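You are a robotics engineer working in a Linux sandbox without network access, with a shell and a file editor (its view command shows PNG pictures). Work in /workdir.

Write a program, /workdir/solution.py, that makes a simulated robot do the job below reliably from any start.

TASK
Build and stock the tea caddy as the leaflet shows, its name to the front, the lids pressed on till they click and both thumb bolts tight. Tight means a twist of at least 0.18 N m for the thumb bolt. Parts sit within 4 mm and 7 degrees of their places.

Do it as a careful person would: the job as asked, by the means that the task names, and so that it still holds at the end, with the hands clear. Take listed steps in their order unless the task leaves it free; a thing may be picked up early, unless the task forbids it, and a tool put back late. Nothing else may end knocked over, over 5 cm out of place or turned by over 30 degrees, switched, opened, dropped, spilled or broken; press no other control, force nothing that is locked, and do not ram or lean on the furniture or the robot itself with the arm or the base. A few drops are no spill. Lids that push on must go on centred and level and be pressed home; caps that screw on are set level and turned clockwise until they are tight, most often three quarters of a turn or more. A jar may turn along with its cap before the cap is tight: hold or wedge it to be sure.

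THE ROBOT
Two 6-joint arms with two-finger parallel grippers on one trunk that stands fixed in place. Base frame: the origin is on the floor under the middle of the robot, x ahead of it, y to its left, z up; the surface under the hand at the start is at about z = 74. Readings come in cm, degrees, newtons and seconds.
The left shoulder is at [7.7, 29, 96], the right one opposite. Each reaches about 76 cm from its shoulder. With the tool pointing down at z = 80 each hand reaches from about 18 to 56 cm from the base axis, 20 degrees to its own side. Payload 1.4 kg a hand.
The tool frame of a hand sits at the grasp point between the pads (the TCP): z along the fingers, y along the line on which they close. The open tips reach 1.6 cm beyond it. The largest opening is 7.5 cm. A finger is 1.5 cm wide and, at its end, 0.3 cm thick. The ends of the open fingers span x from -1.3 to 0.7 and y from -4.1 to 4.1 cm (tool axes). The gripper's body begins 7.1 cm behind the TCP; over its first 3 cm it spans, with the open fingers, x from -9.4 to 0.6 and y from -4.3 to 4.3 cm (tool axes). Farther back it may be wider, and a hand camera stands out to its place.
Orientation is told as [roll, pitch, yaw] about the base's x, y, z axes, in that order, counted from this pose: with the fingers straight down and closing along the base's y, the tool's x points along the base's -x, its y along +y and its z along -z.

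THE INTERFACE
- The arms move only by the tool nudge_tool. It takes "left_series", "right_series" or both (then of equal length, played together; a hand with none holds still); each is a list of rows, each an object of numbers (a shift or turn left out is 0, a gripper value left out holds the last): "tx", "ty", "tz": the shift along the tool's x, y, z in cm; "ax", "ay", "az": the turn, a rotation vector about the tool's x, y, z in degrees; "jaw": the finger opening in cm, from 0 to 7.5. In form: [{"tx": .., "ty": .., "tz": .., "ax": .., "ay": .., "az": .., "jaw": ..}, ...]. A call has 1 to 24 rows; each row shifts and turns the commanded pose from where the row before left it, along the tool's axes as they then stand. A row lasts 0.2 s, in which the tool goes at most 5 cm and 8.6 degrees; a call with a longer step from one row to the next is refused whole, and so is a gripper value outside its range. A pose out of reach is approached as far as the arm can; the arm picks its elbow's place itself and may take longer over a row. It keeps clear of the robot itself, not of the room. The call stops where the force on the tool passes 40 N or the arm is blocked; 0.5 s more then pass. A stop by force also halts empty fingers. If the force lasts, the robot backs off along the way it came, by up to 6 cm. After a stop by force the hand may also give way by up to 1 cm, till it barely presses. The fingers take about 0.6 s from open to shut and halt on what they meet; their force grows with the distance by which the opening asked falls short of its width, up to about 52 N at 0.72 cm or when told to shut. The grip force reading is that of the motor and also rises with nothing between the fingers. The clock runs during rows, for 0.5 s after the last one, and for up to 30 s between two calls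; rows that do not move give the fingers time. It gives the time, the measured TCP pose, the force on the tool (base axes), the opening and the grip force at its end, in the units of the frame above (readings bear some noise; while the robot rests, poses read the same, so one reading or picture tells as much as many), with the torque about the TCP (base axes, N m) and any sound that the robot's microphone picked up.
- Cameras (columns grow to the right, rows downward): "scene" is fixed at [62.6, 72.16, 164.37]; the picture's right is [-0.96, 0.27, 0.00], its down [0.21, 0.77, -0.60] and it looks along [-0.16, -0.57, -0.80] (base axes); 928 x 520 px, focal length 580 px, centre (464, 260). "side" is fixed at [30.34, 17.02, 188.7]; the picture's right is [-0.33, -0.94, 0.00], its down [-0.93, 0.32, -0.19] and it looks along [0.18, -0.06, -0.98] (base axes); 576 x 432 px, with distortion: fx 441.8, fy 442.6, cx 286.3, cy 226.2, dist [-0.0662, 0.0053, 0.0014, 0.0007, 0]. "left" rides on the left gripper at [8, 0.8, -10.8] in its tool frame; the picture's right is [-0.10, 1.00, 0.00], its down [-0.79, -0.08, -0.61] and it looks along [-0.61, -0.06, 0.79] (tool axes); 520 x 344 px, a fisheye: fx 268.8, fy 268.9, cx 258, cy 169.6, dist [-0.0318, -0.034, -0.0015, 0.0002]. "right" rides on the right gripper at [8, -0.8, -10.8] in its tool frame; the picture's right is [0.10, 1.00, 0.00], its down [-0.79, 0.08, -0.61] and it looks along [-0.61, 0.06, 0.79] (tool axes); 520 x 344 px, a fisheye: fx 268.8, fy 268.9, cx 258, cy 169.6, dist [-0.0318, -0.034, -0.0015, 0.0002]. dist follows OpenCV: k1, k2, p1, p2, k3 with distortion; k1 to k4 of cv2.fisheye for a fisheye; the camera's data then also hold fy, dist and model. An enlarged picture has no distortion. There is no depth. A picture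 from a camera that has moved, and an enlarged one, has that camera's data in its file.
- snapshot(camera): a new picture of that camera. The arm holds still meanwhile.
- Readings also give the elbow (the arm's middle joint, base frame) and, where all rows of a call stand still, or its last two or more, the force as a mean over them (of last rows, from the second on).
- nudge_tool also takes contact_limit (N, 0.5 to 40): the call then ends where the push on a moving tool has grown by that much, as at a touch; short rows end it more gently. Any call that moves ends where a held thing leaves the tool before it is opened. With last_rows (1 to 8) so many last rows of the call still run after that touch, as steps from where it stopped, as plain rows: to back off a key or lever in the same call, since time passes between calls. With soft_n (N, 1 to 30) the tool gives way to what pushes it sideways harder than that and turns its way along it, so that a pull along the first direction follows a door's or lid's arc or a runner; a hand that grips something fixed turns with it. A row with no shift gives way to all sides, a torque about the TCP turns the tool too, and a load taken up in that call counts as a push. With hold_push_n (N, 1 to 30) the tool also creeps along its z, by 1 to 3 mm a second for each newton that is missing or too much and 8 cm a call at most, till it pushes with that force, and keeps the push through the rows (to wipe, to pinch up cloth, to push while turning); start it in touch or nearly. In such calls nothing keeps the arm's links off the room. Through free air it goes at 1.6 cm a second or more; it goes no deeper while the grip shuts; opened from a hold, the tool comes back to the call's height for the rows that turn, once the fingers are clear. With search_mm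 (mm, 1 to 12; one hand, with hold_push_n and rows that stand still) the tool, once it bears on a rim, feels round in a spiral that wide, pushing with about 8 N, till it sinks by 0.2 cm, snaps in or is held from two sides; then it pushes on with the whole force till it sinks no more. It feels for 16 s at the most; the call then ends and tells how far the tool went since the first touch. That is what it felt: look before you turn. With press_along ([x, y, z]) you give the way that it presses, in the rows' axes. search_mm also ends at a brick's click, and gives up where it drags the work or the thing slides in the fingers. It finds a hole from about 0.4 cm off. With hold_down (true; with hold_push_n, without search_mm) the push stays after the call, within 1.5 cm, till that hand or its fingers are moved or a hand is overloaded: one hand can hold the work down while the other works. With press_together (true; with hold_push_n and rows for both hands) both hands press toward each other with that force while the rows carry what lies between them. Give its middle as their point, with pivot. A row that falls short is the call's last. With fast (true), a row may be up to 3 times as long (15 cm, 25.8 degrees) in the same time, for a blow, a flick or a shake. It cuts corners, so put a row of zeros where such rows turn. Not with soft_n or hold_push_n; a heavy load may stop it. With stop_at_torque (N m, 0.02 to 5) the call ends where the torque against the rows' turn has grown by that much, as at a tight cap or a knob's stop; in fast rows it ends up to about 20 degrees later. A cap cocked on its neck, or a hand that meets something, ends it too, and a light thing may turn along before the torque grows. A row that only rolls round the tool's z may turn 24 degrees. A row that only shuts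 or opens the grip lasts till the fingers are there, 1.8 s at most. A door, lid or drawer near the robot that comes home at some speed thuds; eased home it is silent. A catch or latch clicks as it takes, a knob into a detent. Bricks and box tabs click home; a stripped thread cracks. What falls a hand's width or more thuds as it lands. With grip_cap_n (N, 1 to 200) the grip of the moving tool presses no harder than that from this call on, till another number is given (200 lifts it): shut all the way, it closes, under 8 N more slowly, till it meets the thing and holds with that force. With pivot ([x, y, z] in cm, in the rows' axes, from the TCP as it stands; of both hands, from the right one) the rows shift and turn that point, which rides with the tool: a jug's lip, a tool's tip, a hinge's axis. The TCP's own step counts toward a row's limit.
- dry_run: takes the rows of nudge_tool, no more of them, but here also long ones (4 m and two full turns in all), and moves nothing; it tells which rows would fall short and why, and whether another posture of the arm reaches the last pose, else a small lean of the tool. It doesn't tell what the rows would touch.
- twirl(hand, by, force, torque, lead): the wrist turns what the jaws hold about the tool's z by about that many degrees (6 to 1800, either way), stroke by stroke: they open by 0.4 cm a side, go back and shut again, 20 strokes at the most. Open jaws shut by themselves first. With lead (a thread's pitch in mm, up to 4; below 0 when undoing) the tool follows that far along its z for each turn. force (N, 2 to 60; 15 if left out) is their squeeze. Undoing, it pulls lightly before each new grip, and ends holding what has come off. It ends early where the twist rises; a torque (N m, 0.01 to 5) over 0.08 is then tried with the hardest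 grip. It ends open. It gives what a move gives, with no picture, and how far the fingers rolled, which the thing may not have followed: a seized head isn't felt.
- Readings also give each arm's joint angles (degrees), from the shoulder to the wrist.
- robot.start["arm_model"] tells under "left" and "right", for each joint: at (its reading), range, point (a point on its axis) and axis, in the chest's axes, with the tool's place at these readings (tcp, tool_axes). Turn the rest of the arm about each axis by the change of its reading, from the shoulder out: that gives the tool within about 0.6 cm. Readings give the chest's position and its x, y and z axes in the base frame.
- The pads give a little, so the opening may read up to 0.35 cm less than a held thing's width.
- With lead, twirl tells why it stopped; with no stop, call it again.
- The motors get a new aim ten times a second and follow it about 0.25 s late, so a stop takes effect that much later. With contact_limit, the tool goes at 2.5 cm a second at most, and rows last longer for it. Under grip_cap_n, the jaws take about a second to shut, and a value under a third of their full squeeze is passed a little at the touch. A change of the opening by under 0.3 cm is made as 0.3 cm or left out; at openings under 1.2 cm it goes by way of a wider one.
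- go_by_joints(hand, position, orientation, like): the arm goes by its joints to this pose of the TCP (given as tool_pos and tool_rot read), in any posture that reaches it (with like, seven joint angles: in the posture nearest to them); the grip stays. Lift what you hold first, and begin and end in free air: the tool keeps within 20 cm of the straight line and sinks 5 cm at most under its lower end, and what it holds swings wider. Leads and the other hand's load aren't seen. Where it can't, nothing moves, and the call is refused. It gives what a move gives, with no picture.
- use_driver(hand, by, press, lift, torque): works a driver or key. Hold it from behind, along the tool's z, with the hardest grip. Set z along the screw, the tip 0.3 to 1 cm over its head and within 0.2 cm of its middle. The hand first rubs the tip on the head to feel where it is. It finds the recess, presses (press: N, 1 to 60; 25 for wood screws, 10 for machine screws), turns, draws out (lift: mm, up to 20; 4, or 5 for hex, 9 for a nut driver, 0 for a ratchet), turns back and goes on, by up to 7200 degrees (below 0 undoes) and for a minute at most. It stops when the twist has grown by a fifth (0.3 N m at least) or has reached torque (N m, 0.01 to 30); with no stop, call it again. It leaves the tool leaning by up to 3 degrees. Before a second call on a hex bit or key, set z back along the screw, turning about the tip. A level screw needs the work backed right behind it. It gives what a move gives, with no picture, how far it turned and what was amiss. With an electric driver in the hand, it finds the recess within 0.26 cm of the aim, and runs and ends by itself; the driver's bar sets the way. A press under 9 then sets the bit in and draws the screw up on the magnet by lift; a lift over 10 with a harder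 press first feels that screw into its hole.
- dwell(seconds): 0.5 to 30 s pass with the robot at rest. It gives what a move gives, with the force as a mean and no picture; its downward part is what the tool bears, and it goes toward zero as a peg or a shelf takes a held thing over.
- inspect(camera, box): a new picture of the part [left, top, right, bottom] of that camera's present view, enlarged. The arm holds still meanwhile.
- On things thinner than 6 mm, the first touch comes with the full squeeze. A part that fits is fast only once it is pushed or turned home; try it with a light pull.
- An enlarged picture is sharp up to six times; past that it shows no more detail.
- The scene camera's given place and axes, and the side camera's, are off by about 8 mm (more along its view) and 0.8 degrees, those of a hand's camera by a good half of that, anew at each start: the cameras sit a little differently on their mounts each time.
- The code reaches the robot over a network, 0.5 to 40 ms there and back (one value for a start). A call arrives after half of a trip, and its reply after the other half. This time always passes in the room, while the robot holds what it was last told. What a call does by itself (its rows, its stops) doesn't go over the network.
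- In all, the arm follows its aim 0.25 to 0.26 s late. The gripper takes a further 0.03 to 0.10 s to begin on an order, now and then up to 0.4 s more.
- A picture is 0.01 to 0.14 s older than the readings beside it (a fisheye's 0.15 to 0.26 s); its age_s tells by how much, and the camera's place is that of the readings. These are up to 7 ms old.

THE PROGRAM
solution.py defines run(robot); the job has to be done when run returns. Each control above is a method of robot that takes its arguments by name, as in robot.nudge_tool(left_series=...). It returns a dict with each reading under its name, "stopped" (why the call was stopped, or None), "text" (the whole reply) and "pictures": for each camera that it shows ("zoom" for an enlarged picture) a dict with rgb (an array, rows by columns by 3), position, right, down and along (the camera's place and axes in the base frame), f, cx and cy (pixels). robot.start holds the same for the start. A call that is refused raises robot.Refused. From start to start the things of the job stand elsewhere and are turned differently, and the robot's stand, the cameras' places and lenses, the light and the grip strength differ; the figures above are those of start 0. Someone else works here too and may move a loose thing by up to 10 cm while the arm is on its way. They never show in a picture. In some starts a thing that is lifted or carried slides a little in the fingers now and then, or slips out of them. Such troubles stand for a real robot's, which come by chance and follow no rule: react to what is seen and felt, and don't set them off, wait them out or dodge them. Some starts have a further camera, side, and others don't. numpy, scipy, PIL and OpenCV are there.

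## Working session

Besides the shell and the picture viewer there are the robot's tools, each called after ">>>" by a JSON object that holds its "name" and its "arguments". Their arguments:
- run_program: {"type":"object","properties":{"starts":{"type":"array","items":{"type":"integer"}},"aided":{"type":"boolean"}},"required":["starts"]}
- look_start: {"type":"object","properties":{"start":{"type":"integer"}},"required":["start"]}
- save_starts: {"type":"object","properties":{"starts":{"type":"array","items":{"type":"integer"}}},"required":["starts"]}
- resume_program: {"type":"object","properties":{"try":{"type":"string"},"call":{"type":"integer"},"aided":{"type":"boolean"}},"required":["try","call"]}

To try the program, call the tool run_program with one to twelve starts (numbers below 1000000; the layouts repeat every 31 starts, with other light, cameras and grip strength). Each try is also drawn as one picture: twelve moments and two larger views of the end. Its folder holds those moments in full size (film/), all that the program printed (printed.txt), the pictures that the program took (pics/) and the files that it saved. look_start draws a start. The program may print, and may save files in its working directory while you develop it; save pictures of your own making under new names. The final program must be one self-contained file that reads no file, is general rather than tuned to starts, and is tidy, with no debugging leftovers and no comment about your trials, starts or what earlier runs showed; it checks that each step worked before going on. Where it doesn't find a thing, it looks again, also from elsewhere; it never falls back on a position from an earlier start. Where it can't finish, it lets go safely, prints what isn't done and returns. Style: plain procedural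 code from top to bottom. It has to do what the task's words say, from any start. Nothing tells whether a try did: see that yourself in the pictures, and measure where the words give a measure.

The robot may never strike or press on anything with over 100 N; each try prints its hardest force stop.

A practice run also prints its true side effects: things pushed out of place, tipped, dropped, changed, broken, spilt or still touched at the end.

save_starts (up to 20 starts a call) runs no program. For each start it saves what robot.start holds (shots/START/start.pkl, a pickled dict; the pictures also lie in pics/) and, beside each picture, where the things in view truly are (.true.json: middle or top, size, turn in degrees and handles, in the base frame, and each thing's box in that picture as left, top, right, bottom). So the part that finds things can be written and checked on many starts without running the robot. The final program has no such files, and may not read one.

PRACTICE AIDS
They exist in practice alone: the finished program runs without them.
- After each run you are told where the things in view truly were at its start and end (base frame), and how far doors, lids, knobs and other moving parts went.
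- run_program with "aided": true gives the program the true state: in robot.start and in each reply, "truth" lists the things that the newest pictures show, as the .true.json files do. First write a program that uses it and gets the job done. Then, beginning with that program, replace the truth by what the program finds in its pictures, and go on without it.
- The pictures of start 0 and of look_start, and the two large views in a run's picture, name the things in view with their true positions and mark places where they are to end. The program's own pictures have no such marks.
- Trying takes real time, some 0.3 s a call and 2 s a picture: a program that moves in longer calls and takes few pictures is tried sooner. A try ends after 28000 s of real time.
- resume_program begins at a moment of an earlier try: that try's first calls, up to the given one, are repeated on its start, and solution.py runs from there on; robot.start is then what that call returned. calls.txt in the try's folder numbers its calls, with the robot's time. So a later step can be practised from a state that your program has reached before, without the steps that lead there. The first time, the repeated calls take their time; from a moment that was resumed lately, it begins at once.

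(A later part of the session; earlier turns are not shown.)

```bash
cd /workdir; cat src/g_plan.py src/h_look.py
```

```text
# ---------------------------------------------------------------- planning grips and routes

# For each part: its width between the fingers, how low on it the fingertips go, and the places along it to hold.
GRIPS = {"long divider": (0.5, 1.1, (0, -3, 3, -6, 6, -9, 9)), "short divider": (0.5, 1.1, (-2.6, 2.6, -3.4, 3.4)),
         "lid": (1.8, 1.3, (0,)), "post": (2.2, 7.2, (0,)), "bar": (3.4, 0.45, (0, -3, 3, -6, 6)),
         "bolt": (2.6, BOLT_LENGTH + 0.2, (0,)), **{kind: (5.1, 3.1, (0, -1.2)) for kind in CARTONS},
         **{kind: (5.1, 5.4, (0,)) for kind in TINS + ("beaker",)}}
# Where a square grip has no room: how far aside, aslant and askew the hand may come, for the fingers to right the part.
ODD_GRIPS = {"bar": [(0.7 * i, -slant * i, 0) for slant in (0, 6, 11) for i in (-1, 1)],
             **{kind: [(0, 0, skew) for skew in (-10, 10, -18, 18)] for kind in CARTONS}}
PAD = np.array([-0.2, 0, 0.8])
HOVER = 0.7
SIGHT_LINE = np.c_[np.linspace((8, 0, -10.8), (1.5, 0, 1.5), 12), np.full(12, 0.5)]


def grip_pose(tilt, along, tips):
    """The hand's pose in a part's frame."""
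    G = tool((along, 0, 0), 0, tilt) @ frame(-PAD)
    return raised(G, tips - carry(G, [p for s in FINGER[:4] for p in finger_section(s, 0, 1)])[:, 2].min())


def wide_opening(thing):
    return min(GRIPS[thing["kind"]][0] + 2.4, 7.5)


def loose_opening(thing):
    return max(GRIPS[thing["kind"]][0] + 0.6, 1.6)


@functools.lru_cache(64)
def gripper_points(opening):
    """Points on the gripper, each with the room that it needs round it."""
    points = []
    for z in np.r_[1.65:-3.2:-0.45, -3.2:-6.4:-1.0]:
        back, front, thick = [np.interp(-z, [-s[0] for s in FINGER], [s[i] for s in FINGER]) for i in (1, 2, 3)]
        room = 0.08 + 0.06 * (1.65 - z)
        for part in np.linspace(0, 1, int((front - back) / (0.4 + room)) + 2):
            points += [(back + part * (front - back), sign * (opening / 2 + y), z, room)
                       for sign in (-1, 1) for y in (0, 0.3 + part * (thick - 0.3))]
    points += [(x, y, z, 1.0) for x in np.linspace(-9.4, 0.6, 7) for y in np.linspace(-4.3, 4.3, 6) for z in (-7.1, -9)]
    points += [(x, y, z, 2.4) for x, z in ((8, -10.8), (8, -12.5), (4, -12.5)) for y in (-0.8, 0.8)]
    return np.array(points + [(-4.4, 0, -14, 4.8), (-4.4, 0, -18, 5.5)])


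def clearance(poses, points, scene):
    """The least room, up to 2.5 cm, between the points (carried through the poses) and the table or the things."""
    P, room = np.vstack([carry(T, points[:, :3]) for T in poses]), np.tile(points[:, 3], len(poses))
    least = min(2.5, (P[:, 2] - TABLE - room).min())
    for thing in scene:
        Q, model = carry(inv(thing["T"]), P), thing["shape"]
        near = np.maximum(model["low"] - Q, Q - model["high"]).max(1) - room < least
        for solid in model["solids"] if near.any() else ():
            gap = (Q[near] @ solid["normals"].T - solid["limits"]).max(1)
            if solid["radius"]:
                gap = np.maximum(gap, norm(Q[near, :2] - solid["centre"]) - solid["radius"])
            least = min(least, (gap - room[near]).min())
    return least


def strain(hand, T):
    """How awkward a pose is for the arm; infinite if it is out of reach or nearly so."""
    q = joints_for(hand, T)
    room = np.minimum(q - LOWEST, HIGHEST - q) * [1, 1, 0.45, 1, 1, 1]
    return (4 / room ** 1.5).sum() * 3 + abs(q[5]) / 300 if room.min() > 3 else np.inf


def stance(hand, poses, rise, opening, scene):
    """The best of these hand poses to come down on from rise above, with its cost."""
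    options = [(strain(hand, T), T) for T in poses]
    options = [(max(cost, strain(hand, raised(T, rise))), T) for cost, T in options if cost < np.inf]
    points, best = gripper_points(opening), (np.inf, None)
    for cost, T in sorted(options, key=lambda option: option[0]):
        if cost >= best[0]:
            break
        # The arm shuns the plate by its readings, which differ from where it really is.
        shunned = dict(PLATE, T=T @ inv(forward(joints_for(hand, T), hand["side"])))
        if (clearance([raised(T, 2)], SIGHT_LINE, [PLATE]) > 0
                and clearance([raised(T, height) for height in (0, 1, 2.5, rise)], points, scene + [shunned]) > 0):
            cost += 0.6 * max(0, 1 - clearance([raised(T, 2)], points, scene))
            cost += max(0, 0.7 - clearance([T], points[points[:, 2] < -3], [PLATE, shunned]))
            best = min(best, (cost, T), key=lambda option: option[0])
    return best


def alike(thing, T):
    """The poses that come to the same for this thing."""
    return [T @ spin(turn) for turn in range(0, 360, thing["shape"]["symmetry"] or 15)]


def nearby(T, but):
    return [thing for thing in known(but) if np.min(norm(corners_of(thing) - T[:3, 3])) < 34]


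def pick_stance(hand, thing, T, sunk, G):
    rise = max(sunk + 1.5, thing["shape"]["high"][2] - GRIPS[thing["kind"]][1] + 1.5)
    return stance(hand, [pose @ G for pose in alike(thing, T)], rise, wide_opening(thing),
                  nearby(T, [thing]) + [dict(T=T, shape=thing["shape"])])


def place_stance(hand, thing, T, sunk, G):
    """Like stance, but it may let go of a part a little early where the fingers have no room; gives that too."""
    for early in (0, 0.6, 1.2, 1.7) if sunk > 2 and thing["kind"] in CARTONS + TINS + ("beaker",) else (0,):
        cost, H = stance(hand, [raised(pose, early) @ G for pose in alike(thing, T)], sunk + HOVER + 1 - early,
                         loose_opening(thing), nearby(T, [thing]))
        if H is not None:
            return cost + 0.5 * early, H, early
    return np.inf, None, 0


def plan_move(thing, start, end, failed=()):
    """The cheapest way to take a thing in one go from start to end, each a (pose, depth).

    Gives its cost, and the hand and its pose for the grip. Grips like the failed ones cost more.
    """
    width, tips, places = GRIPS[thing["kind"]]
    best = dict(cost=np.inf)
    grips = sorted((abs(tilt - 10) / 35 + abs(along) / (2 if width > 5 else 9), tilt, along)
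                   for tilt in range(-30, 70, 5) for along in places)
    for (cost, tilt, along), hand in itertools.product(grips, STATE["hands"].values()):
        foot = FOOT * [1, SIDE[hand["side"]], 1]
        if cost >= best["cost"] or max(norm((T[:3, 3] - foot)[:2]) for T, _ in (start, end)) > 74 + abs(along):
            continue
        G, placing = grip_pose(tilt, along, tips), None
        for aside, slant, skew in [(0, 0, 0)] + ODD_GRIPS.get(thing["kind"], []):
            odd = frame((0, aside, tips + 0.045 * abs(slant)), rot([slant, 0, skew])) @ frame(-tips * UP)
            total = cost + abs(aside) / 4 + abs(slant) / 20 + abs(skew) / 15
            taking, H = pick_stance(hand, thing, *start, odd @ G) if total < best["cost"] else (np.inf, None)
            if total + taking < best["cost"]:
                placing = placing or place_stance(hand, thing, *end, G)
                total += taking + placing[0] + sum(
                    np.exp(-norm(between(H, move["H"]) / np.repeat([3, 15], 3))) for move in failed)
                if total < best["cost"]:
                    best = dict(cost=total, hand=hand, H=H, end=placing[1], thing=thing)
    return best


def free_spots(thing):
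    """Free places on the table to put a thing down for the other hand, the handiest first."""
    others = known([thing])
    spots = np.array([(x, y, TABLE) for x in np.arange(STATE["front"] + 3.5, things_of("tray")[0]["T"][0, 3] + 6, 2)
                      for y in np.arange(-36, 37, 2)])
    room = np.full(len(spots), 9.0)
    for other in others:
        Q, model = carry(inv(other["T"]), spots), other["shape"]
        room = np.minimum(room, norm((Q - np.clip(Q, model["low"], model["high"]))[:, :2]))
    far = np.maximum(*[norm((spots - FOOT * [1, sign, 1])[:, :2]) for sign in (-1, 1)])
    merit = room - 0.8 * np.maximum(far - 46, 0) - np.maximum(28 - spots[:, 0], 0)
    merit[room < thing["shape"]["high"][0] + 2.2] = -np.inf
    chosen = []
    while len(chosen) < 6 and merit.max() > -np.inf:
        chosen.append(spots[merit.argmax()])
        merit[norm(spots - chosen[-1]) < 5] = -np.inf
    return chosen


def within_reach(hand, T, most_x=np.inf):
    """The pose drawn in toward the arm's foot as far as it has to be."""
    inward = unit((FOOT * [1, SIDE[hand["side"]], 1] - T[:3, 3]) * [1, 1, 0])
    for pull in range(30):
        drawn = frame(pull * inward) @ T
        if drawn[0, 3] < most_x and joint_room(joints_for(hand, drawn)) > 2:
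            return drawn
    return T


def route(hand, goal):
    """The lowest way to the goal that is clear: up, round in front of the leaflet, and down."""
    held, start = hand["holds"], hand["T"]
    points = gripper_points(hand["opening"])
    if held:
        surface = carry(held["local"], outline(held["shape"], np.array([50.0, 0, 0]), 0.8)[0])
        points = np.r_[points, np.c_[surface, np.full(len(surface), 0.3)]]
    scene = known(with_riders(held) if held else ()) + [STATE["hands"][OTHER[hand["side"]]], PLATE]
    tray = things_of("tray")[0]
    most_x = tray["T"][0, 3] + 9 if tray["known"] else np.inf
    best = (-np.inf, None)
    for height in np.arange(min(start[2, 3], goal[2, 3]), 114, 2):
        above = [raised(T, max(0, height - T[2, 3])) for T in (start, goal)]
        ends = [within_reach(hand, T) for T in above]
        inner = [within_reach(hand, T, most_x) for T in ends]
        across = (line(ends[0], inner[0], 3) + [within_reach(hand, T, most_x) for T in swing(hand, *inner)]
                  + line(inner[1], ends[1], 3))
        up, down = line(start, ends[0], 2) + ends[:1], ends[1:] + line(ends[1], goal, 2)
        if min(joint_room(joints_for(hand, T)) for T in across) > 0:
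            room = min(clearance(ends[:1] + across, points, scene), clearance(up + down, points, scene) + 1.6)
            best = max(best, (room, up + across + down), key=lambda option: option[0])
            if room > 1.3:
                break
    return best[1]


# ---------------------------------------------------------------- looking round

# Poses of the left hand (mirrored for the right) from which its camera overlooks the table: place, yaw, tilt.
LOOKOUTS = (((22, 44, 104), 15, 15), ((30, 36, 102), -50, 33), ((33, 17, 98), -15, 5), ((38, 38, 96), 20, 15))
SEARCH_ORDER = ("tray", "bar", "long rack", "short rack", "stand", "creamer", "cocoa", "beaker", "black tea",
                "green tea", "camomile", "coffee", "sugar", "lid", "post")


def lookout(hand, number):
    (x, y, z), yaw, tilt = LOOKOUTS[number]
    return tool((x, y * SIDE[hand["side"]], z), yaw * SIDE[hand["side"]], tilt)


def travel(hand, goal, jaw=None):
    hand["parked"] = None
    path = route(hand, goal)
    return path is not None and drive(hand, path, jaw=jaw)


def missing(kinds=SEARCH_ORDER):
    return [thing for kind in kinds for thing in things_of(kind)
            if thing["on"] is None and (thing["lost"] or not thing["known"])]


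def search(views):
    """Fits the known things to new views, and looks in them for the things that are missing."""
    tray = things_of("tray")[0]
    if not tray["known"] and not find(tray, views):
        return
    views = [view for view in views if register(view)]
    for thing in missing():
        find(thing, views)


def fixed_views():
    return [take_view(name) for name in STATE["cameras"] if name not in SIDE]


def survey(kinds=SEARCH_ORDER, least=1):
    """Looks over the table from the lookouts (at least so many) till no thing of these kinds is missing."""
    hands = [hand for hand in STATE["hands"].values() if not hand["holds"]]
    for count in range(2 * len(LOOKOUTS)):
        views = []
        for hand in hands:
            travel(hand, frame((0, 0, -3 * (count // len(LOOKOUTS)))) @ lookout(hand, count % len(LOOKOUTS)), 7.5)
        for hand in hands:
            camera = STATE["cameras"][hand["side"]]
            earlier = camera["whole"]
            views.append(take_view(hand["side"]))
            if not camera.get("calibrated"):
                camera["calibrated"] = calibrate_camera(hand, [earlier, views[-1]]) > 0.65
        search(views + (fixed_views() if count < 2 else []))
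        if count + 1 >= least and not missing(kinds):
            return True
    return False


def relocate(kinds):
    """Looks for lost things of these kinds, first with the cameras where they are. True if none is left missing."""
    if missing(kinds):
        search([take_view(name) for name in STATE["cameras"]])
    return not missing(kinds) or survey(kinds)


def arm_line(hand, T):
    """Points along an arm, from its shoulder to its fingertips, with the hand at T."""
    points = np.r_[linkage(joints_for(hand, T))[0] * [1, SIDE[hand["side"]], 1], [T[:3, 3]]]
    return np.linspace(points[:-1], points[1:], 6).reshape(-1, 3)


def park(hand, goals=()):
    """Takes a hand out of the other's way to its goals; if there is room, to where its camera watches the tray."""
    mine, other = arm_line(hand, lookout(hand, 1)), STATE["hands"][OTHER[hand["side"]]]
    number = 1 if all(norm(mine[:, None] - arm_line(other, raised(T, 6))).min() > 17 for T in goals) else 0
    if hand["parked"] != number and travel(hand, lookout(hand, number), 7.5):
        hand["parked"] = number
        search([take_view(hand["side"])])


def side_views(hand, focus):
    """Enlarged pictures of these points from the two other cameras that see most of them."""
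    scene, ranked = whole_scene(), []
    for name, camera in STATE["cameras"].items():
        eye = camera["T"][:3, 3]
        if name != hand["side"] and camera["placed"] and (name not in SIDE or STATE["hands"][name]["parked"] == 1):
            depth, owner = cast(scene, eye, unit(focus - eye))[:2]
            open_view = (depth > norm(focus - eye) - 4) & in_picture(camera["whole"], project(camera["whole"], focus))
            open_view &= np.array(["rows" in scene[k] and scene[k]["kind"] != "hand" or k < 0 for k in owner])
            if open_view.mean() > 0.3:
                ranked.append((open_view.mean() + 0.1 * (name in SIDE), name, focus[open_view]))
    views = [take_view(name, shown) for _, name, shown in sorted(ranked, key=lambda option: -option[0])[:2]]
    return [view for view in views if view]


def focus_on(thing):
    """Points that fill the room round what shows of a thing; of a held one, round its lower part."""
    corners = corners_of(thing, 1.0)
    focus = corners[0] + np.random.default_rng(0).random((80, 3)) @ (corners[[4, 2, 1]] - corners[0])
    if thing["on"] and thing["on"]["kind"] == "hand":
        focus[:, 2] = np.minimum(focus[:, 2], thing["T"][2, 3] + 5) - 1
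    else:
        focus[:, 2] = np.maximum(focus[:, 2], thing["T"][2, 3] + thing["sunk"])
    return focus


def look(hand, thing, doubts, about=None, from_side=False, base=None):
    """Measures a thing (with its base, if given) in new pictures, and gives how well it is borne out.

    Of the two doubts about its pose, the wider one is believed only if the pictures then fit clearly better.
    A side view that agrees with neither is left out.
    """
    views, group = [take_view(hand["side"])], [member for member in with_riders(base or thing) if member["known"]]
    if from_side or edges(views[0], group, whole_scene())["weight"].sum() < 20:
        views += side_views(hand, focus_on(thing))
    views = [view for view in views if register(view, group) or view is views[0]]
    own = [member is thing for member in group].index(True)
    scene, before = whole_scene(), remember()
    while True:
        tries = []
        for doubt, handicap in zip(doubts, (0, 0.17)):
            loosen(group[0], doubt, about)
            seek(views, group, scene)
            tally = fit(views, group, scene)
            borne = min(support(tally), support(tally[:, :, own]) + 0.1 if tally[1, :, own, 0].sum() > 8 else 1)
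            each = [support(tally[:, k]) if tally[1, k, :, 0].sum() > 3 else 1 for k in range(len(views))]
            tries.append(((borne + min(borne, min(each) + 0.15)) / 2 - handicap, borne, each[1:], remember()))
            recall(before)
            if tries[-1][0] > 0.64:
                break
        _, borne, sides, after = max(tries, key=lambda attempt: attempt[0])
        if min(sides, default=1) > 0.35:
            recall(after)
            return borne
        views.pop(1 + int(np.argmin(sides)))
```

```bash
cd /workdir; cat src/i_handle.py src/j_bolts.py src/w_run.py
```

```text
# ---------------------------------------------------------------- picking up and putting down

def foot_points(thing):
    """The corners of a thing's underside, in its own frame."""
    low, high = thing["shape"]["low"], thing["shape"]["high"]
    if not thing["shape"]["symmetry"]:
        return np.zeros((1, 3))
    return np.array([(x, y, 0) for x in (low[0], high[0]) for y in (low[1], high[1])])


def is_long(thing):
    """Whether a thing's ends may lie outside the close view of a hand's camera."""
    return thing["kind"] in ("bar", "long divider")


def play(thing, shift, turn, tip=0.0):
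    """The doubt about a thing that may have shifted and turned a little."""
    return np.array([shift, shift, shift if tip else 0, tip, tip, turn if thing["shape"]["symmetry"] else 0])


def sight(hand, thing):
    """Measures a thing that the hand has come to. False if it isn't where it was."""
    base, before, T = base_of(thing), remember(), thing["T"]
    if base is not thing:
        loosen(thing, play(thing, 0.05, 0.3, 0.5))
    if look(hand, thing, [play(base, 0.2, 1), play(base, 2, 10)], None, is_long(thing), base) > 0.48:
        return norm(between(T, thing["T"]) / np.repeat([1.5, 10], 3)) < 1
    recall(before)
    base["lost"] = True
    return False


def take_hold(hand, thing):
    """Shuts the fingers on a thing, which then rides with the hand. False if they don't close on it."""
    set_jaw(hand, 0, grip_cap_n=30 if GRIPS[thing["kind"]][0] > 5 else 200)
    if not grips(hand, thing):
        return False
    if thing["on"]:
        loosen(base_of(thing), sliding(0.15, 0.5))
    # The fingers square the thing up and centre it between them.
    local = inv(hand["T"]) @ thing["T"]
    if thing["shape"]["symmetry"]:
        across = local[:3, np.abs(local[1, :2]).argmax()]
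        turn = np.cross(across * np.sign(across[1]), [0, 1, 0])
    else:
        turn = np.cross(local[:3, 2], unit(local[:3, 2] * [1, 0, 1]))
    local = frame(PAD, rot(np.degrees(turn))) @ frame(-PAD) @ local
    local[1, 3] = 0
    put(thing, hand["T"] @ local, hand, np.array([0.15, 0.1, 0.15, 0.7, 1.2, 0.7]), hand["T"] @ frame(PAD))
    hand["holds"] = thing
    return True


def put_in(thing, seat):
    put(thing, seat_pose(seat), seat["on"], play(thing, 0.05, 0.4))
    thing["sunk"] = seat["sunk"]


def let_go(hand, seat):
    """Opens the fingers a little, draws them off and looks whether the thing sits in the seat."""
    thing, hand["holds"] = hand["holds"], None
    set_jaw(hand, loose_opening(thing))
    put_in(thing, seat)
    drive(hand, line(hand["T"], raised(hand["T"], thing["shape"]["high"][2] - GRIPS[thing["kind"]][1] + 2)))
    return is_seated(hand, thing, seat)


def is_seated(hand, thing, seat):
    """Looks whether a thing that should be in this seat is there."""
    doubts = [play(thing, 0.07, 0.5, 0.7), play(thing, 0.6, 6, 6.0)] if seat["sunk"] else [play(thing, 0.3, 3)]
    seated = look(hand, thing, doubts, None, is_long(thing)) > 0.35 and max(off_seat(thing, seat)) < 0.35
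    if seated and seat["sunk"]:
        put_in(thing, seat)
    return seated or not seat["sunk"]


def measure_held(hand, slip, from_side):
    """Measures how the held thing sits in the fingers, and where the things round it are."""
    thing = hand["holds"]
    doubts = [slip * np.array([0.2, 0.04, 0.2, 0.4, 2.5, 0.4]), np.array([0.8, 0.1, 0.8, 1, 8, 1])]
    about = frame(carry(hand["T"], PAD), hand["T"][:3, :3] @ rot([0, -held_tilt(hand), 0]))
    return look(hand, thing, doubts, about, from_side or is_long(thing))


def held_tilt(hand):
    """By how much the fingers are tilted against the held thing's upright."""
    up = hand["holds"]["local"][:3, 2]
    return np.degrees(np.arctan2(up[0], -up[2]))


def pick(move):
    """Picks a thing up as planned, and lifts it clear."""
    hand, thing, H = move["hand"], move["thing"], move["H"]
    G, clear = inv(thing["T"]) @ H, thing["shape"]["high"][2] - GRIPS[thing["kind"]][1]
    park(STATE["hands"][OTHER[hand["side"]]], [H, move["end"]])
    if base_of(thing)["lost"] or norm(between(thing["T"] @ G, H)[:3]) > 2:
        return False
    for height in (clear + 6, clear + 1):
        above = within_reach(hand, raised(thing["T"] @ G, height))
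        moved = travel(hand, above, wide_opening(thing)) if height > clear + 1 else drive(hand, line(hand["T"], above))
        if not (moved and sight(hand, thing)):
            return False
    H = thing["T"] @ G
    settle(hand, raised(H, clear + 0.6), within=0.15, tries=2)
    drive(hand, line(raised(H, clear + 0.6), H, 0.7))
    settle(hand, H, within=0.15, tries=3)
    if norm(between(H, hand["T"])[:3]) > 0.45 or not take_hold(hand, thing):
        set_jaw(hand, wide_opening(thing))
        drive(hand, line(hand["T"], raised(H, clear + 1)))
        return False
    drive(hand, line(hand["T"], raised(hand["T"], thing["sunk"] + 1.5), 0.7))
    measure_held(hand, 1, False)
    return True


def seat_pose(seat):
    return seat["on"]["T"] @ seat["local"] if seat["on"] else seat["local"]


def held_at(hand, seat, height):
    """The hand's pose that has the held thing so high over its seat."""
    return raised(seat_pose(seat), height) @ inv(hand["holds"]["local"])


def off_seat(thing, seat):
    """How far a thing's underside is off its seat: sideways, and up."""
    feet = foot_points(thing)
    off = carry(thing["T"], feet) - carry(seat_pose(seat), feet)
    return norm(off[:, :2]).max(), off[:, 2].mean()


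def click_home(hand):
    """Presses a lid till it is heard to snap in."""
    for force in (10, 18, 28):
        if "snap" not in STATE["heard"] and "click" not in STATE["heard"]:
            press(hand, force, 6)
    return "snap" in STATE["heard"] or "click" in STATE["heard"]


def touched(seat):
    """Allows for the push that a part may have given to what its seat is in."""
    if seat["on"]:
        loosen(base_of(seat["on"]), sliding(0.2, 0.7))


def insert(hand, seat, early):
    """Lines the held thing up over its seat and lets it down till it is early cm short of home."""
    thing, sunk = hand["holds"], seat["sunk"]
    feet, entered = foot_points(thing), max(sunk - 0.9, early)
    within = max(sunk - 0.45, entered + 0.35)
    for _ in range(5):
        for _ in range(3):
            free = settle(hand, held_at(hand, seat, sunk + 0.4), carry(thing["local"], feet), 0.07, 5)
            measure_held(hand, 0.3 if free else 1, sunk > 0)
            if off_seat(thing, seat)[0] < (0.12 if sunk else 0.4):
                break
        if off_seat(thing, seat)[0] < 0.4:
            STATE["heard"] = ""
            drive(hand, line(held_at(hand, seat, sunk + 0.4), held_at(hand, seat, entered), 0.35), True)
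            if off_seat(thing, seat)[1] > within:
                press(hand, 8, search_mm=4)
                touched(seat)
                measure_held(hand, 1, True)
            aside, height = off_seat(thing, seat)
            if aside < 0.5 and -0.5 < height < within:
                drive(hand, line(held_at(hand, seat, max(height, early)), held_at(hand, seat, early or -0.4), 0.5), True)
                touched(seat)
                if click_home(hand) if thing["kind"] == "lid" and sunk else off_seat(thing, seat)[1] < early + 0.35:
                    return True
        drive(hand, line(hand["T"], raised(hand["T"], max(sunk + 1.2 - off_seat(thing, seat)[1], 0.5))))
        touched(seat)
        measure_held(hand, 1, True)
    return False


def carry_to(hand, seat):
    """Brings the held thing over a seat. Gives the seat turned as the thing will sit, and how early to let go."""
    thing = hand["holds"]
    for _ in range(3):
        _, H, early = place_stance(hand, thing, seat_pose(seat), seat["sunk"], inv(thing["local"]))
        if H is None:
            break
        seat = dict(seat, local=seat["local"] @ inv(seat_pose(seat)) @ raised(H, -early) @ thing["local"])
        arrived = travel(hand, within_reach(hand, held_at(hand, seat, seat["sunk"] + 2.2)))
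        measure_held(hand, 1, seat["sunk"] > 0)
        if arrived and (seat["on"] is None or sight(hand, seat["on"])):
            return seat, early
        if seat["on"] and not relocate([base_of(seat["on"])["kind"]]):
            break
    return None, 0


def place(hand, seat):
    """Puts the held thing into a seat and looks whether it is in. If it won't go in, it stays in the hand."""
    seat, early = carry_to(hand, seat)
    return seat is not None and insert(hand, seat, early) and let_go(hand, seat)


def way_stations(thing, seats):
    """Seats where a thing can be left for a new grip."""
    kind = thing["kind"]
    if kind in ("long divider", "short divider", "bolt"):
        holder, places, sunk = HOLDERS[kind]
        spots = [seat for seat in seats if seat["kind"] == kind]
        spots += [dict(on=things_of(holder)[0], local=local, sunk=sunk) for local in places if kind != "bolt"]
        return [spot for spot in spots
                if all(norm((other["T"] - seat_pose(spot))[:2, 3]) > 1.5 for other in things_of(kind))]
    turn = heading(things_of("tray")[0]["T"][:, 0])
    return [dict(on=None, local=spin(turn, spot), sunk=0) for spot in free_spots(thing)]


def choose_move(seat, seats, failed):
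    """The next move toward filling a seat, straight there or to a way station."""
    end = (seat_pose(seat), seat["sunk"])
    things = [thing for thing in known() if thing["kind"] == seat["kind"] and not thing["done"] and not thing["lost"]]
    moves = [dict(plan_move(thing, (thing["T"], thing["sunk"]), end, failed), seat=seat) for thing in things]
    for thing in things:
        for spot in way_stations(thing, seats):
            stop, extra = (seat_pose(spot), spot["sunk"]), 1.2 if spot["sunk"] else 0.6
            if spot is not seat and min(move["cost"] for move in moves) > 2.4:
                move = plan_move(thing, (thing["T"], thing["sunk"]), stop, failed)
                if move["cost"] < np.inf:
                    moves.append(dict(move, cost=move["cost"] + extra + plan_move(thing, stop, end)["cost"], seat=spot))
    return min(moves, key=lambda move: move["cost"], default=dict(cost=np.inf))


def set_down(hand, origin):
    """Gets rid of a thing that would not go into its seat: back where it came from, or else onto the table."""
    thing = hand["holds"]
    for seat in [origin] + [dict(on=None, local=frame(spot), sunk=0) for spot in free_spots(thing)]:
        if hand["holds"]:
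            place(hand, seat)


def find_dropped(hand, seats):
    """Looks where a thing has got to that slipped out: into one of these seats, or onto the table."""
    thing, hand["holds"] = hand["holds"], None
    T = thing["T"]
    set_jaw(hand, 7.5)
    drive(hand, line(hand["T"], within_reach(hand, raised(hand["T"], 4))))
    for seat in seats:
        if norm((seat_pose(seat) - T)[:2, 3]) < 3:
            pose = min(alike(thing, seat_pose(seat)), key=lambda pose: norm(between(pose, T)[3:]))
            put(thing, pose, seat["on"], play(thing, 0.1, 1))
            thing["sunk"] = seat["sunk"]
            if look(hand, thing, [play(thing, 0.2, 2, 1.0)], None, True) > 0.5:
                return
    put(thing, spin(heading(T[:, 0]), (*T[:2, 3], TABLE)), None, sliding(3, 20))
    thing.update(sunk=0, lost=True)


def sits_in(thing, seat):
    """Whether a thing that has been put down is where the seat wants it."""
    return not thing["lost"] and thing["on"] is seat["on"] and any(
        max(off_seat(thing, dict(seat, local=local))) < 0.35 for local in alike(thing, seat["local"]))


def fill(seat, seats):
    """Brings a part of the right kind into the seat. False if that can't be done."""
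    failed, kind = [], seat["kind"]
    for _ in range(8):
        relocate([kind, "tray"] + [HOLDERS[kind][0]] if kind in HOLDERS else [kind, "tray"])
        move = choose_move(seat, seats, failed)
        if move["cost"] == np.inf:
            return False
        hand, thing = move["hand"], move["thing"]
        origin = dict(on=thing["on"], local=thing["local"], sunk=thing["sunk"])
        try:
            placed = pick(move) and place(hand, move["seat"])
            if hand["holds"]:
                set_down(hand, origin)
        except Dropped:
            find_dropped(hand, [origin, move["seat"]])
            placed = kind != "lid" and sits_in(thing, move["seat"])
        if placed and move["seat"] is seat:
            thing["done"] = True
            return True
        if hand["holds"]:
            return False
        failed += [] if placed else [move]
    return False


def all_seats():
    """Where the parts go, in the leaflet's order: on what, in which pose there, and how deep that sits."""
    tray = things_of("tray")[0]
    rows = [("long divider", tray, frame((0, 0, FLOOR)), RIM - FLOOR)]
    rows += [("short divider", tray, spin(90, (x, 0, FLOOR)), RIM - FLOOR) for x in (-PITCH, 0, PITCH)]
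    for y, kinds in ((-PITCH / 2, CARTONS), (PITCH / 2, TINS + ("beaker",))):
        rows += [(kind, tray, frame(((i - 1.5) * PITCH, y, FLOOR)), RIM - FLOOR) for i, kind in enumerate(kinds)]
    rows += [("lid", things_of(kind)[0], frame((0, 0, TIN_HEIGHT - 0.65)), 0.65) for kind in TINS]
    rows += [("post", tray, frame((x, 0, SOCKET_FLOOR)), RIM - SOCKET_FLOOR) for x in (-SOCKET, SOCKET)]
    rows += [("bar", tray, frame((0, 0, BAR_LEVEL)), BAR_RECESS)]
    rows += [("bolt", tray, frame((x, 0, THREAD_LEVEL)), BAR_LEVEL + BAR_HEIGHT - THREAD_LEVEL)
             for x in (-SOCKET, SOCKET)]
    return [dict(kind=kind, on=on, local=local, sunk=sunk) for kind, on, local, sunk in rows]


# ---------------------------------------------------------------- tightening the bolts

BOLT_HOME = BAR_LEVEL + BAR_HEIGHT - BOLT_LENGTH
STROKE_OPENING = 4.6
TIGHT = 0.18


def on_bolt(seat, yaw, tilt):
    """The hand's pose for a grip on the head of the bolt in this seat; the pads cover all of its travel."""
    return spin(yaw, seat_pose(seat)[:3, 3]) @ grip_pose(tilt, 0, BOLT_HOME - THREAD_LEVEL + BOLT_LENGTH + 0.5)


def plan_strokes(seat, bolt):
    """The hand, its tilt and the headings from and to which it can best turn a bolt; None if neither reaches."""
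    best, points, scene = (np.inf, None), gripper_points(STROKE_OPENING), nearby(bolt["T"], [bolt])
    yaws = np.arange(120, -121, -10)
    for hand, tilt in itertools.product(STATE["hands"].values(), (20, 30, 40, 50)):
        poses = [on_bolt(seat, yaw, tilt) for yaw in yaws]
        costs = np.array([max(strain(hand, raised(T, rise)) for rise in (0, 3)) for T in poses])
        for k in np.flatnonzero(costs < np.inf):
            if clearance(poses[k:k + 1], points, scene) < 0:
                costs[k] = np.inf
        for first, count in itertools.product(range(len(yaws)), range(4, 19, 2)):
            if first + count < len(yaws):
                cost = costs[first:first + count + 1].max() + 25 / count + tilt / 60
                best = min(best, (cost, (hand, tilt, yaws[first], yaws[first + count])), key=lambda option: option[0])
    return best[1]


def arc(seat, tilt, start, end, step, drop=0.0):
    """Poses round a bolt's head from one heading to another, sinking by drop on the way."""
    parts = np.linspace(0, 1, int(abs(end - start) / step) + 2)[1:]
    return [raised(on_bolt(seat, start + part * (end - start), tilt), -part * drop) for part in parts]


def turn_back(hand, seat, tilt, start):
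    """Opens the fingers and goes back round the bolt's head to where the strokes start."""
    set_jaw(hand, STROKE_OPENING)
    drive(hand, arc(seat, tilt, tool_angles(hand["T"])[0], start, 16), fast=True)


def twists(hand, seat, tilt, start):
    """Turns the hand clockwise in short steps, and reads the twist against it after each."""
    readings = []
    for yaw in start - 8 * np.arange(5):
        drive(hand, arc(seat, tilt, yaw, yaw - 8, 9) * 2, True)
        readings.append(STATE["reply"][hand["side"] + "_ft_torque"][2])
    return np.array(readings)


def bolt_gap(hand, seat, bolt):
    """How far a bolt's collar stands above the bar."""
    tray = seat["on"]
    put(bolt, tray["T"] @ frame((seat["local"][0, 3], 0, BOLT_HOME + 0.25)), tray, np.array([0.03, 0.03, 0.3, 0, 0, 0]))
    look(hand, bolt, [play(tray, 0.2, 1), play(tray, 1, 5)], None, True, tray)
    return bolt["local"][2, 3] - BOLT_HOME


def run_down(seat, bolt, hand, tilt, start, end):
    """Turns a bolt stroke by stroke till it is down and holds the twist. Gives the twist (N m), or 0."""
    for stroke in range(int(3600 / (start - end))):
        if stroke % 3 == 0 and not sight(hand, seat["on"]):
            break
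        settle(hand, on_bolt(seat, start, tilt), within=0.15, tries=2 if stroke else 4)
        set_jaw(hand, 0, grip_cap_n=200)
        gripped = grips(hand, bolt)
        stopped = gripped and not drive(hand, arc(seat, tilt, start, end, 8, 0.15), True, stop_at_torque=0.2)
        turn_back(hand, seat, tilt, start)
        if not gripped:
            break
        if stopped and sight(hand, seat["on"]):
            # The joints' friction shows in the readings, so the same steps are first made with open fingers.
            idle = twists(hand, seat, tilt, start)
            turn_back(hand, seat, tilt, start)
            settle(hand, on_bolt(seat, start, tilt), within=0.15, tries=2)
            set_jaw(hand, 0)
            twist = np.sort(twists(hand, seat, tilt, start) - np.median(idle))[-2:].mean()
            turn_back(hand, seat, tilt, start)
            if twist > TIGHT:
                return twist
    return 0


def tighten(seat):
    """Screws the bolt in this seat tight. False if it isn't seen to be down and felt to be tight."""
    bolt = min(things_of("bolt"), key=lambda bolt: norm((bolt["T"] - seat_pose(seat))[:3, 3]))
    for _ in range(3):
        plan = relocate(["tray"]) and plan_strokes(seat, bolt)
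        if not plan:
            return False
        hand, tilt, start, _ = plan
        park(STATE["hands"][OTHER[hand["side"]]], [on_bolt(seat, yaw, tilt) for yaw in plan[2:]])
        if travel(hand, raised(on_bolt(seat, start, tilt), 3), STROKE_OPENING) and sight(hand, seat["on"]):
            twist = run_down(seat, bolt, *plan)
            gap = bolt_gap(hand, seat, bolt)
            drive(hand, line(hand["T"], raised(hand["T"], 3)))
            if twist > TIGHT and gap < 0.3:
                print(f"Bolt tight: {twist:.2f} N m.")
                return True
    return False


# ---------------------------------------------------------------- the job

def name_strength(tray):
    """How much gold lettering the hands' cameras see on the tray's front face, and how much of that face they see."""
    x, z = np.meshgrid(np.arange(-11, 11, 0.08), np.arange(0.5, 3.5, 0.08))
    face = carry(tray["T"], np.stack([x, 0 * x - 6.65, z], -1))
    for side in SIDE:
        view = take_view(side, face[::6, ::20].reshape(-1, 3))
        if view and register(view):
            face = carry(tray["T"], np.stack([x, 0 * x - 6.65, z], -1))
            cv2.imwrite("face_%s.png" % side, np.clip(sample(view["image"], project(view, face)) * 200, 0, 255)[::-1, :, ::-1])
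```

```bash
cd /workdir; cat src/x_dev.py replay.py mock.py both.sh crop.py row.py
```

```text
import pickle, time, os, sys
cv2.setNumThreads(1)
np.set_printoptions(precision=2, suppress=True, linewidth=190)
DEV = dict(calls=0, log=None, n=0, t0=time.time(), truth={})
def drawing(view, things, scene, scale=2, box=None, span=3):
    im=cv2.resize((255*np.clip(view['image'][...,::-1]/1.3,0,1)**.75).astype(np.uint8),None,fx=scale,fy=scale,interpolation=cv2.INTER_CUBIC)
    e=edges(view,things,scene) if things else dict(uv=[])
    if len(e['uv']):
        off,sure=match(view,e,span)
        for u,n,o,s,w in zip(e['uv'],e['normal'],off,sure,e['weight']):
            t=n[::-1]*(1,-1); col=(0,255,0) if s>.3 and abs(o)<1.1 else (0,0,255)
            a,b=[tuple((((u+k*t*(.5+w)+.5)*scale-.5)*16).astype(int)) for k in (-1,1)]
            cv2.line(im,a,b,col,1,cv2.LINE_AA,4)
    if box is not None:
        u=project(view,box[0]); im=cv2.getRectSubPix(im,(box[1],box[1]),tuple(float(x) for x in (u+.5)*scale))
    return im
def log(*a):
    if DEV['log']: print('%d/%.0f'%(DEV['calls'],STATE['reply']['time']),*a,file=DEV['log'],flush=True)
class Counted:
    def __init__(s,r): s.r=r; s.start=r.start; s.Refused=r.Refused
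    def __getattr__(s,n):
        def f(**k):
            DEV['calls']+=1; r=getattr(s.r,n)(**k)
            if r.get('truth'): DEV['truth']=r['truth']
            if DEV.get('op') is not None: DEV['op']['replies'].append((n,k.get('camera'),packed(r)))
            odd=[l for l in r['text'].split('\n') if l and "joints allow" not in l and not l.startswith(('time','left_','right_','chest'))]
            if odd and (n not in('snapshot','inspect') or 'heard' in r['text']): log('  TEXT',n,' | '.join(odd)[:400])
            return r
        return f
def mark(name):
    S={k:v for k,v in STATE.items() if k!='robot'}
    keep={n:c['whole'] for n,c in S['cameras'].items()}
    for c in S['cameras'].values():
        w=c['whole']; c['whole']=dict(w,slopes={},light=None,image=np.zeros(w['image'].shape,np.uint8))
    S['reply']={k:v for k,v in S['reply'].items() if k!='pictures'}
    import gzip; pickle.dump((DEV['calls'],S),gzip.open(f'state_{name}.pkl','wb',1))
    for n,c in S['cameras'].items(): c['whole']=keep[n]
    log('MARK',name,'real %.0f'%(time.time()-DEV['t0']))
def load(path):
    import gzip; DEV['calls'],S=pickle.load(gzip.open(path,'rb')); STATE.clear(); STATE.update(S)
    for t in STATE['things']: t['shape']=SHAPES[t['kind']]
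def begin(robot,path=None):
    DEV['log']=open('log.txt','w'); os.makedirs('ov',exist_ok=True); r=Counted(robot)
    DEV['rec']=open('rec.pkl','wb'); pickle.dump(dict(name='begin',path=path,start=packed(robot.start)),DEV['rec']); DEV['depth']=1
    if path: load(path); STATE['robot']=r; take_readings(robot.start)
    else: set_up(r)
    DEV['depth']=0
    return r
def in_tray(T):
    D=inv(things_of('tray')[0]['T'])@T; return np.r_[D[:3,3],rvec(rot([0,0,-heading(D[:,0])])@D[:3,:3])[:2],heading(D[:,0])]
def true_in_tray(thing):
    L=DEV['truth']; L=L.get('things',L) if isinstance(L,dict) else L
    tr=[t for t in L if t['name']=='tea caddy']; me=[t for t in L if thing['kind'].split()[0] in t['name']]
    if not tr or not me: return ''
    t=min(me,key=lambda t:norm(np.array(t['centre'])-thing['T'][:3,3])); tr=tr[0]; yaw=wrap(tr['yaw']+90,180)-90
    return 'true %s yaw %.0f tilt %s'%(rot([0,0,-yaw])@(np.array(t['centre'])-tr['centre'])+[0,0,2-t['size'][2]/2],wrap(t['yaw']-yaw),t['tilt'])
_press=press
def press(hand,force,*a,**o):
    T=hand['T']; _press(hand,force,*a,**o); log('  press',force,o,(hand['T']-T)[:3,3],STATE['reply'][hand['side']+'_ft_force'])
_cm=choose_move
def choose_move(seat,seats,failed):
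    t=time.time(); m=_cm(seat,seats,failed); log('PLAN',seat['kind'],'%.1f'%m['cost'],*([m['hand']['side'],np.array(tool_angles(m['H'])).round(),(inv(m['thing']['T'])@m['H']@frame(PAD))[:3,3],'direct' if m['seat'] is seat else seat_pose(m['seat'])[:3,3]] if m['cost']<99 else []),'%.0fs'%(time.time()-t)); return m
_fit,_look,_drive,_register,_find=fit,look,drive,register,find
def fit(views,things,scene,*a):
    DEV['last']=(list(views),_fit(views,things,scene,*a)); DEV['fits']=DEV.get('fits',0)+1; DEV.setdefault('tallies',[]).append(DEV['last']); del DEV['tallies'][:-4]; return DEV['last'][1]
def register(view,but=()):
    n=DEV.get('fits',0); ok=_register(view,but); DEV['fits']=n; DEV['tallies']=[]
    if 'last' in DEV and (not ok or support(DEV['last'][1])<.62): log('  register',[n for n,c in STATE['cameras'].items() if c is view['camera']],ok,'%.2f of %.0f'%(support(DEV['last'][1]),DEV['last'][1][1,...,0].sum()))
    return ok
def find(thing,views):
    T=thing['T']; near=thing['known']; ok=_find(thing,views)
    if near or not ok: log('  find',thing['kind'],ok,T[:2,3] if near else '',thing['T'][:2,3] if ok else '')
    return ok
def look(hand,thing,*a,**k):
    L=thing['local']; DEV['fits']=0; DEV['tallies']=[]; s=_look(hand,thing,*a,**k); DEV['n']+=1; sc=whole_scene(); names=[]
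    views,t=min(DEV['tallies'][-2:],key=lambda vt:abs(support(vt[1])-s)+9*(len(vt[0])!=len(DEV['last'][0])))
    for k,v in enumerate(views):
        nm=[n for n,c in STATE['cameras'].items() if c is v['camera']][0]; names.append('%s%.2f/%.0f'%(nm[:2],support(t[:,k]),t[1,k,:,0].sum()))
        if DEV.get('ov',True): cv2.imwrite(DEV.get('ovdir','')+'ov/%03d_%d.jpg'%(DEV['n'],k),drawing(v,known(),sc,2 if k==0 else 1))
    log('look#%d'%DEV['n'],thing['kind'],'%.2f'%s,'x%d'%DEV['fits'] if DEV['fits']>1 else '',' '.join(names),'d',between(L,thing['local']),'at',in_tray(thing['T']),true_in_tray(thing) if hand['holds'] or thing['on'] else '')
    return s
def drive(hand,path,touching=False,jaw=None,**o):
    q0=hand['on']['q'].copy(); want=joints_for(hand,path[-1]); ok=_drive(hand,path,touching,jaw,**o)
    log('  drive',hand['side'][0],len(path),'T' if touching else '',ok,'dq',want-q0,'eq',hand['on']['q']-want,'e',(hand['T']-path[-1])[:3,3],'F',np.array(STATE['reply'][hand['side']+'_ft_force']).round(),'o',hand['opening'])
    return ok

def packed(r):
    r=dict(r); r['pictures']={n:dict(p,rgb=cv2.imencode('.png',np.asarray(p['rgb']),[cv2.IMWRITE_PNG_COMPRESSION,1])[1]) for n,p in r.get('pictures',{}).items()}; return r
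def encode(x):
    if isinstance(x,dict):
        if 'rows' in x: return ('body',[b is x for b in STATE['bodies']].index(True))
        if 'focal' in x: return ('view',x.get('op'))
        return {k:encode(v) for k,v in x.items()}
    if isinstance(x,list): return [encode(v) for v in x]
    return x
def recorded(name):
    f=globals()[name]
    def g(*a,**k):
        if DEV.get('depth',1): return f(*a,**k)
        DEV['ops']=DEV.get('ops',0)+1
        op=DEV['op']=dict(name=name,n=DEV['ops'],calls=DEV['calls'],looks=DEV['n'],args=encode(list(a)),kw=encode(k),replies=[],flags=[(t['sunk'],t['done'],t['lost']) for t in STATE['things']],hands=[(encode(h['holds']),h['parked']) for h in STATE['hands'].values()])
        DEV['depth']=1
        try:
            r=f(*a,**k)
            if isinstance(r,dict) and 'focal' in r: r['op']=op['n']
            return r
        finally: DEV['depth']=0; DEV['op']=None; pickle.dump(op,DEV['rec']); DEV['rec'].flush()
    globals()[name]=g
for _n in ('call','take_view','calibrate_camera','search','register','sight','measure_held','take_hold','put_in','is_seated','touched','bolt_gap','put','loosen','look'): recorded(_n)
"""replay.py run_dir [from_look to_look]: reruns the recorded filter operations with the present core."""
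import sys,os
src=open('/workdir/core.py').read()
for ch in os.environ.get('CH','').split('&&'):
    if ch: a,b=ch.split('=>'); assert a in src,a; src=src.replace(a,b)
exec(src); exec(open('/workdir/src/x_dev.py').read())
def unpacked(r): return dict(r,pictures={n:dict(p,rgb=cv2.imdecode(p['rgb'],cv2.IMREAD_UNCHANGED)) for n,p in r['pictures'].items()})
class Fake:
    def __getattr__(s,n):
        def f(**k):
            for i,(m,c,r) in enumerate(s.left):
                if m==n and c==k.get('camera'):
                    del s.left[i]
                    if r.get('truth'): DEV['truth']=r['truth']
                    return unpacked(r)
            raise KeyError((n,k.get('camera')))
        return f
fake=Fake(); VIEWS={}
def side_views(hand,focus):
    out=[]
    for m,c,r in list(fake.left):
        if m=='inspect':
            cam=STATE['cameras'][c]; put(cam,cam['on']['T'],cam['on'],VIEW_DOUBT,frame(focus.mean(0))); out.append(make_view(fake.inspect(camera=c)['pictures']['zoom'],cam))
    return out
def decode(x):
    if isinstance(x,tuple) and len(x)==2 and isinstance(x[0],str): return STATE['bodies'][x[1]] if x[0]=='body' else VIEWS.get(x[1]) or START_VIEWS[0]
    if isinstance(x,dict): return {k:decode(v) for k,v in x.items()}
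    if isinstance(x,list): return [decode(v) for v in x]
    return x
def replay(d,out,hook=None,last=10**9,ov=None,mark=os.environ.get('MARK','survey')):
    f=open(d+'/rec.pkl','rb'); op=pickle.load(f); fake.start=unpacked(op['start']); DEV.update(depth=1,n=0,log=open(out,'w'),ovdir='/workdir/tmp/'); os.makedirs('/workdir/tmp/ov',exist_ok=True)
    first=0
    if mark and os.path.exists(d+f'/state_{mark}.pkl'): load(d+f'/state_{mark}.pkl'); STATE['robot']=fake; first=DEV['calls']
    elif op['path']: load(op['path']); STATE['robot']=fake; take_readings(fake.start)
    else: set_up(fake)
    starts={n:c['whole'] for n,c in STATE['cameras'].items()}
    while True:
        try: op=pickle.load(f)
        except EOFError: break
        if op['looks']>=last: break
        if op['calls']<first or op['calls']==first and first and op['name'] in ('put','loosen','search','put_in'): continue
        DEV['calls'],DEV['n']=op['calls'],op['looks']; DEV['ov']=bool(ov) and ov[0]<=op['looks']+1<=ov[1]; fake.left=list(op['replies'])
        for t,(s,dn,l) in zip(STATE['things'],op['flags']): t.update(sunk=s,done=dn)
        for h,(ho,p) in zip(STATE['hands'].values(),op['hands']): h.update(holds=decode(ho),parked=p)
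        if op['name']=='calibrate_camera': START_VIEWS[:]=[starts[decode(op['args'][0])['side']]]
        a,k=decode(op['args']),decode(op['kw'])
        try: r=globals()[op['name']](*a,**k)
        except Dropped: r=None
        if op['name']=='take_view':
            VIEWS[op['n']]=r
            for n in [n for n in VIEWS if n<op['n']-12]: del VIEWS[n]
        if hook: hook(op,a,r)
START_VIEWS=[None]
if __name__=='__main__':
    a=[int(x) for x in sys.argv[2:]]; replay(sys.argv[1],'/workdir/tmp/replay_%s.txt'%os.path.basename(sys.argv[1].rstrip('/')),last=a[1] if a else 10**9,ov=a)
"""Control-flow smoke test: ideal arms, no vision."""
import sys,os,time,pickle
exec(open('/workdir/core.py').read())
def look(hand,thing,*a,**k): return .9
def take_view(*a,**k): return None
FRICTION=FRICTION*0
def search(v):
    for t in STATE['things']: t['lost']=False
exec(open('/workdir/src/x_dev.py').read().split("def look(hand,thing")[0]+"def drive(hand,path"+open('/workdir/src/x_dev.py').read().split("def drive(hand,path")[1].split("def packed")[0])
class Mock:
    def __init__(s): s.T={k:h['on']['read'].copy() for k,h in STATE['hands'].items()}; s.o={k:7.5 for k in SIDE}; s.t=0; s.turn=0; s.text=''; s.stop=None
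    def reply(s):
        r=dict(time=s.t,text=s.text,stopped=s.stop,pictures={})
        for k in SIDE:
            y,t,ro=tool_angles(s.T[k]); r.update({k+'_tool_pos':s.T[k][:3,3].tolist(),k+'_tool_rot':[ro,-t,y],k+'_opening':s.o[k],k+'_ft_force':[0,0,0],k+'_ft_torque':[0,0,.3*(s.turn>700 and s.o[k]<3)]})
        return r
    def nudge_tool(s,**k):
        DEV['calls']+=1; s.text=''; s.stop=None; s.t+=.5
        for side in SIDE:
            rows=k.get(side+'_series',[]); assert len(rows)<=24; f=3 if k.get('fast') else 1
            for row in rows:
                x=np.array([row.get(n,0) for n in('tx','ty','tz','ax','ay','az')]); assert norm(x[:3])<=5*f and norm(x[3:])<=8.6*f,x
                s.T[side]=s.T[side]@screw(x); s.t+=.2
                if 'stop_at_torque' in k:
                    s.turn+=abs(x[5])
                    if s.turn>700: s.stop='torque'; break
                if 'jaw' in row:
                    h=STATE['hands'][side]; p=carry(h['T'],PAD); near=[t for t in known() if t['kind'] in GRIPS and (np.abs(np.clip(q:=carry(inv(t['T']),p),t['shape']['low'],t['shape']['high'])-q)<.3).all()]
                    w=[GRIPS[t['kind']][0] for t in near if GRIPS[t['kind']][0]<s.o[side]+.1]
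                    s.o[side]=max([row['jaw']]+w[-1:])
            if rows and 'hold_push_n' in k: s.text='heard: snap'
        return s.reply()
def start(s):
    STATE.clear(); STATE.update(pickle.load(open(f'/workdir/tmp/S{s}.pkl','rb'))); STATE['heard']=''
    for t in STATE['things']: t.update(shape=SHAPES[t['kind']],sunk=HOLDERS[t['kind']][2] if t['kind'] in HOLDERS else 0,lost=False,done=False)
    for h in STATE['hands'].values(): h.update(parked=None,adrift=True,aim=h['on']['read'],holds=None)
    m=STATE['robot']=Mock(); DEV.update(log=open(f'/workdir/tmp/mock{s}.txt','w'),calls=0); STATE['reply']=m.reply()
    STATE['front']=min(corners_of(t)[:,0].min() for t in known()); tray=things_of('tray')[0]
    if tray['T'][1,0]>0: put(tray,tray['T']@spin(180),None,sliding(.1,.1))
    return m
if __name__=='__main__':
  for s in sys.argv[1:]:
    m=start(s); t0=time.time(); seats=all_seats()
    r=[fill(seat,seats) for seat in seats]
    for n in (18,19): m.turn=0; r.append(tighten(seats[n]))
    print(s,''.join('.X'[not x] for x in r),DEV['calls'],'%.0f'%m.t,'real %.0f'%(time.time()-t0),flush=True)
#!/bin/bash
# both.sh tag: replays the bench on two processors
export OMP_NUM_THREADS=1; cd /workdir; rm -f tmp/$1_0*; python3 ev.py $1 026_start4:200 & python3 ev.py $1 026_start2:50 026_start7:55 026_start9:47; wait; python3 evs.py $1
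"""crop.py run mark look... : enlarged overlays round the thing of these looks."""
import sys
exec(open('/workdir/replay.py').read().split("if __name__")[0])
want=[int(x) for x in sys.argv[3:]]; tiles=[]
_l=look
def look(hand,thing,*a,**k):
    s=_l(hand,thing,*a,**k)
    if DEV['n'] in want:
        c=carry(thing['T'],(thing['shape']['low']+thing['shape']['high'])/2); size=max(thing['shape']['high']-thing['shape']['low'])
        for v in DEV['last'][0]:
            px=v['focal'][0]/norm(c-v['camera']['T'][:3,3])*min(size,14)*1.5; sc=480/px
            for things in ([],[thing]):
                im=drawing(v,things,whole_scene(),sc,(c,480)); cv2.putText(im,'%d %.2f'%(DEV['n'],s),(3,14),0,.5,(0,255,255),1); tiles.append(im)
    return s
import json
n0=max([0]+[int(l.split('look#')[1].split()[0]) for l in open(sys.argv[1]+'/log.txt').read().split('MARK '+sys.argv[2]+' ')[0].split('\n') if 'look#' in l])
replay(sys.argv[1],'/workdir/tmp/crop.txt',last=max(want),mark=sys.argv[2])
tiles+=[0*tiles[0]]*(-len(tiles)%4); cv2.imwrite('/workdir/tmp/a.png',np.vstack([np.hstack(tiles[i:i+4]) for i in range(0,len(tiles),4)]))
import sys,cv2,numpy as np,glob
def L(f,s):
    i=cv2.imread(f); i=cv2.resize(i,(int(i.shape[1]*s/i.shape[0]),s),interpolation=cv2.INTER_AREA); cv2.putText(i,f.split('start')[-1][:-4],(3,14),0,.5,(0,255,255),1); return i
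H=int(sys.argv[1]); fs=[f for a in sys.argv[2:] for f in sorted(glob.glob(a))]; rows=[[]]
for f in fs:
    i=L(f,H)
    if sum(x.shape[1] for x in rows[-1])+i.shape[1]>2000: rows.append([])
    rows[-1].append(i)
rows=[np.hstack(r) for r in rows]; w=max(r.shape[1] for r in rows)
cv2.imwrite('tmp/a.png',np.vstack([np.pad(r,((0,0),(0,w-r.shape[1]),(0,0))) for r in rows]))
```

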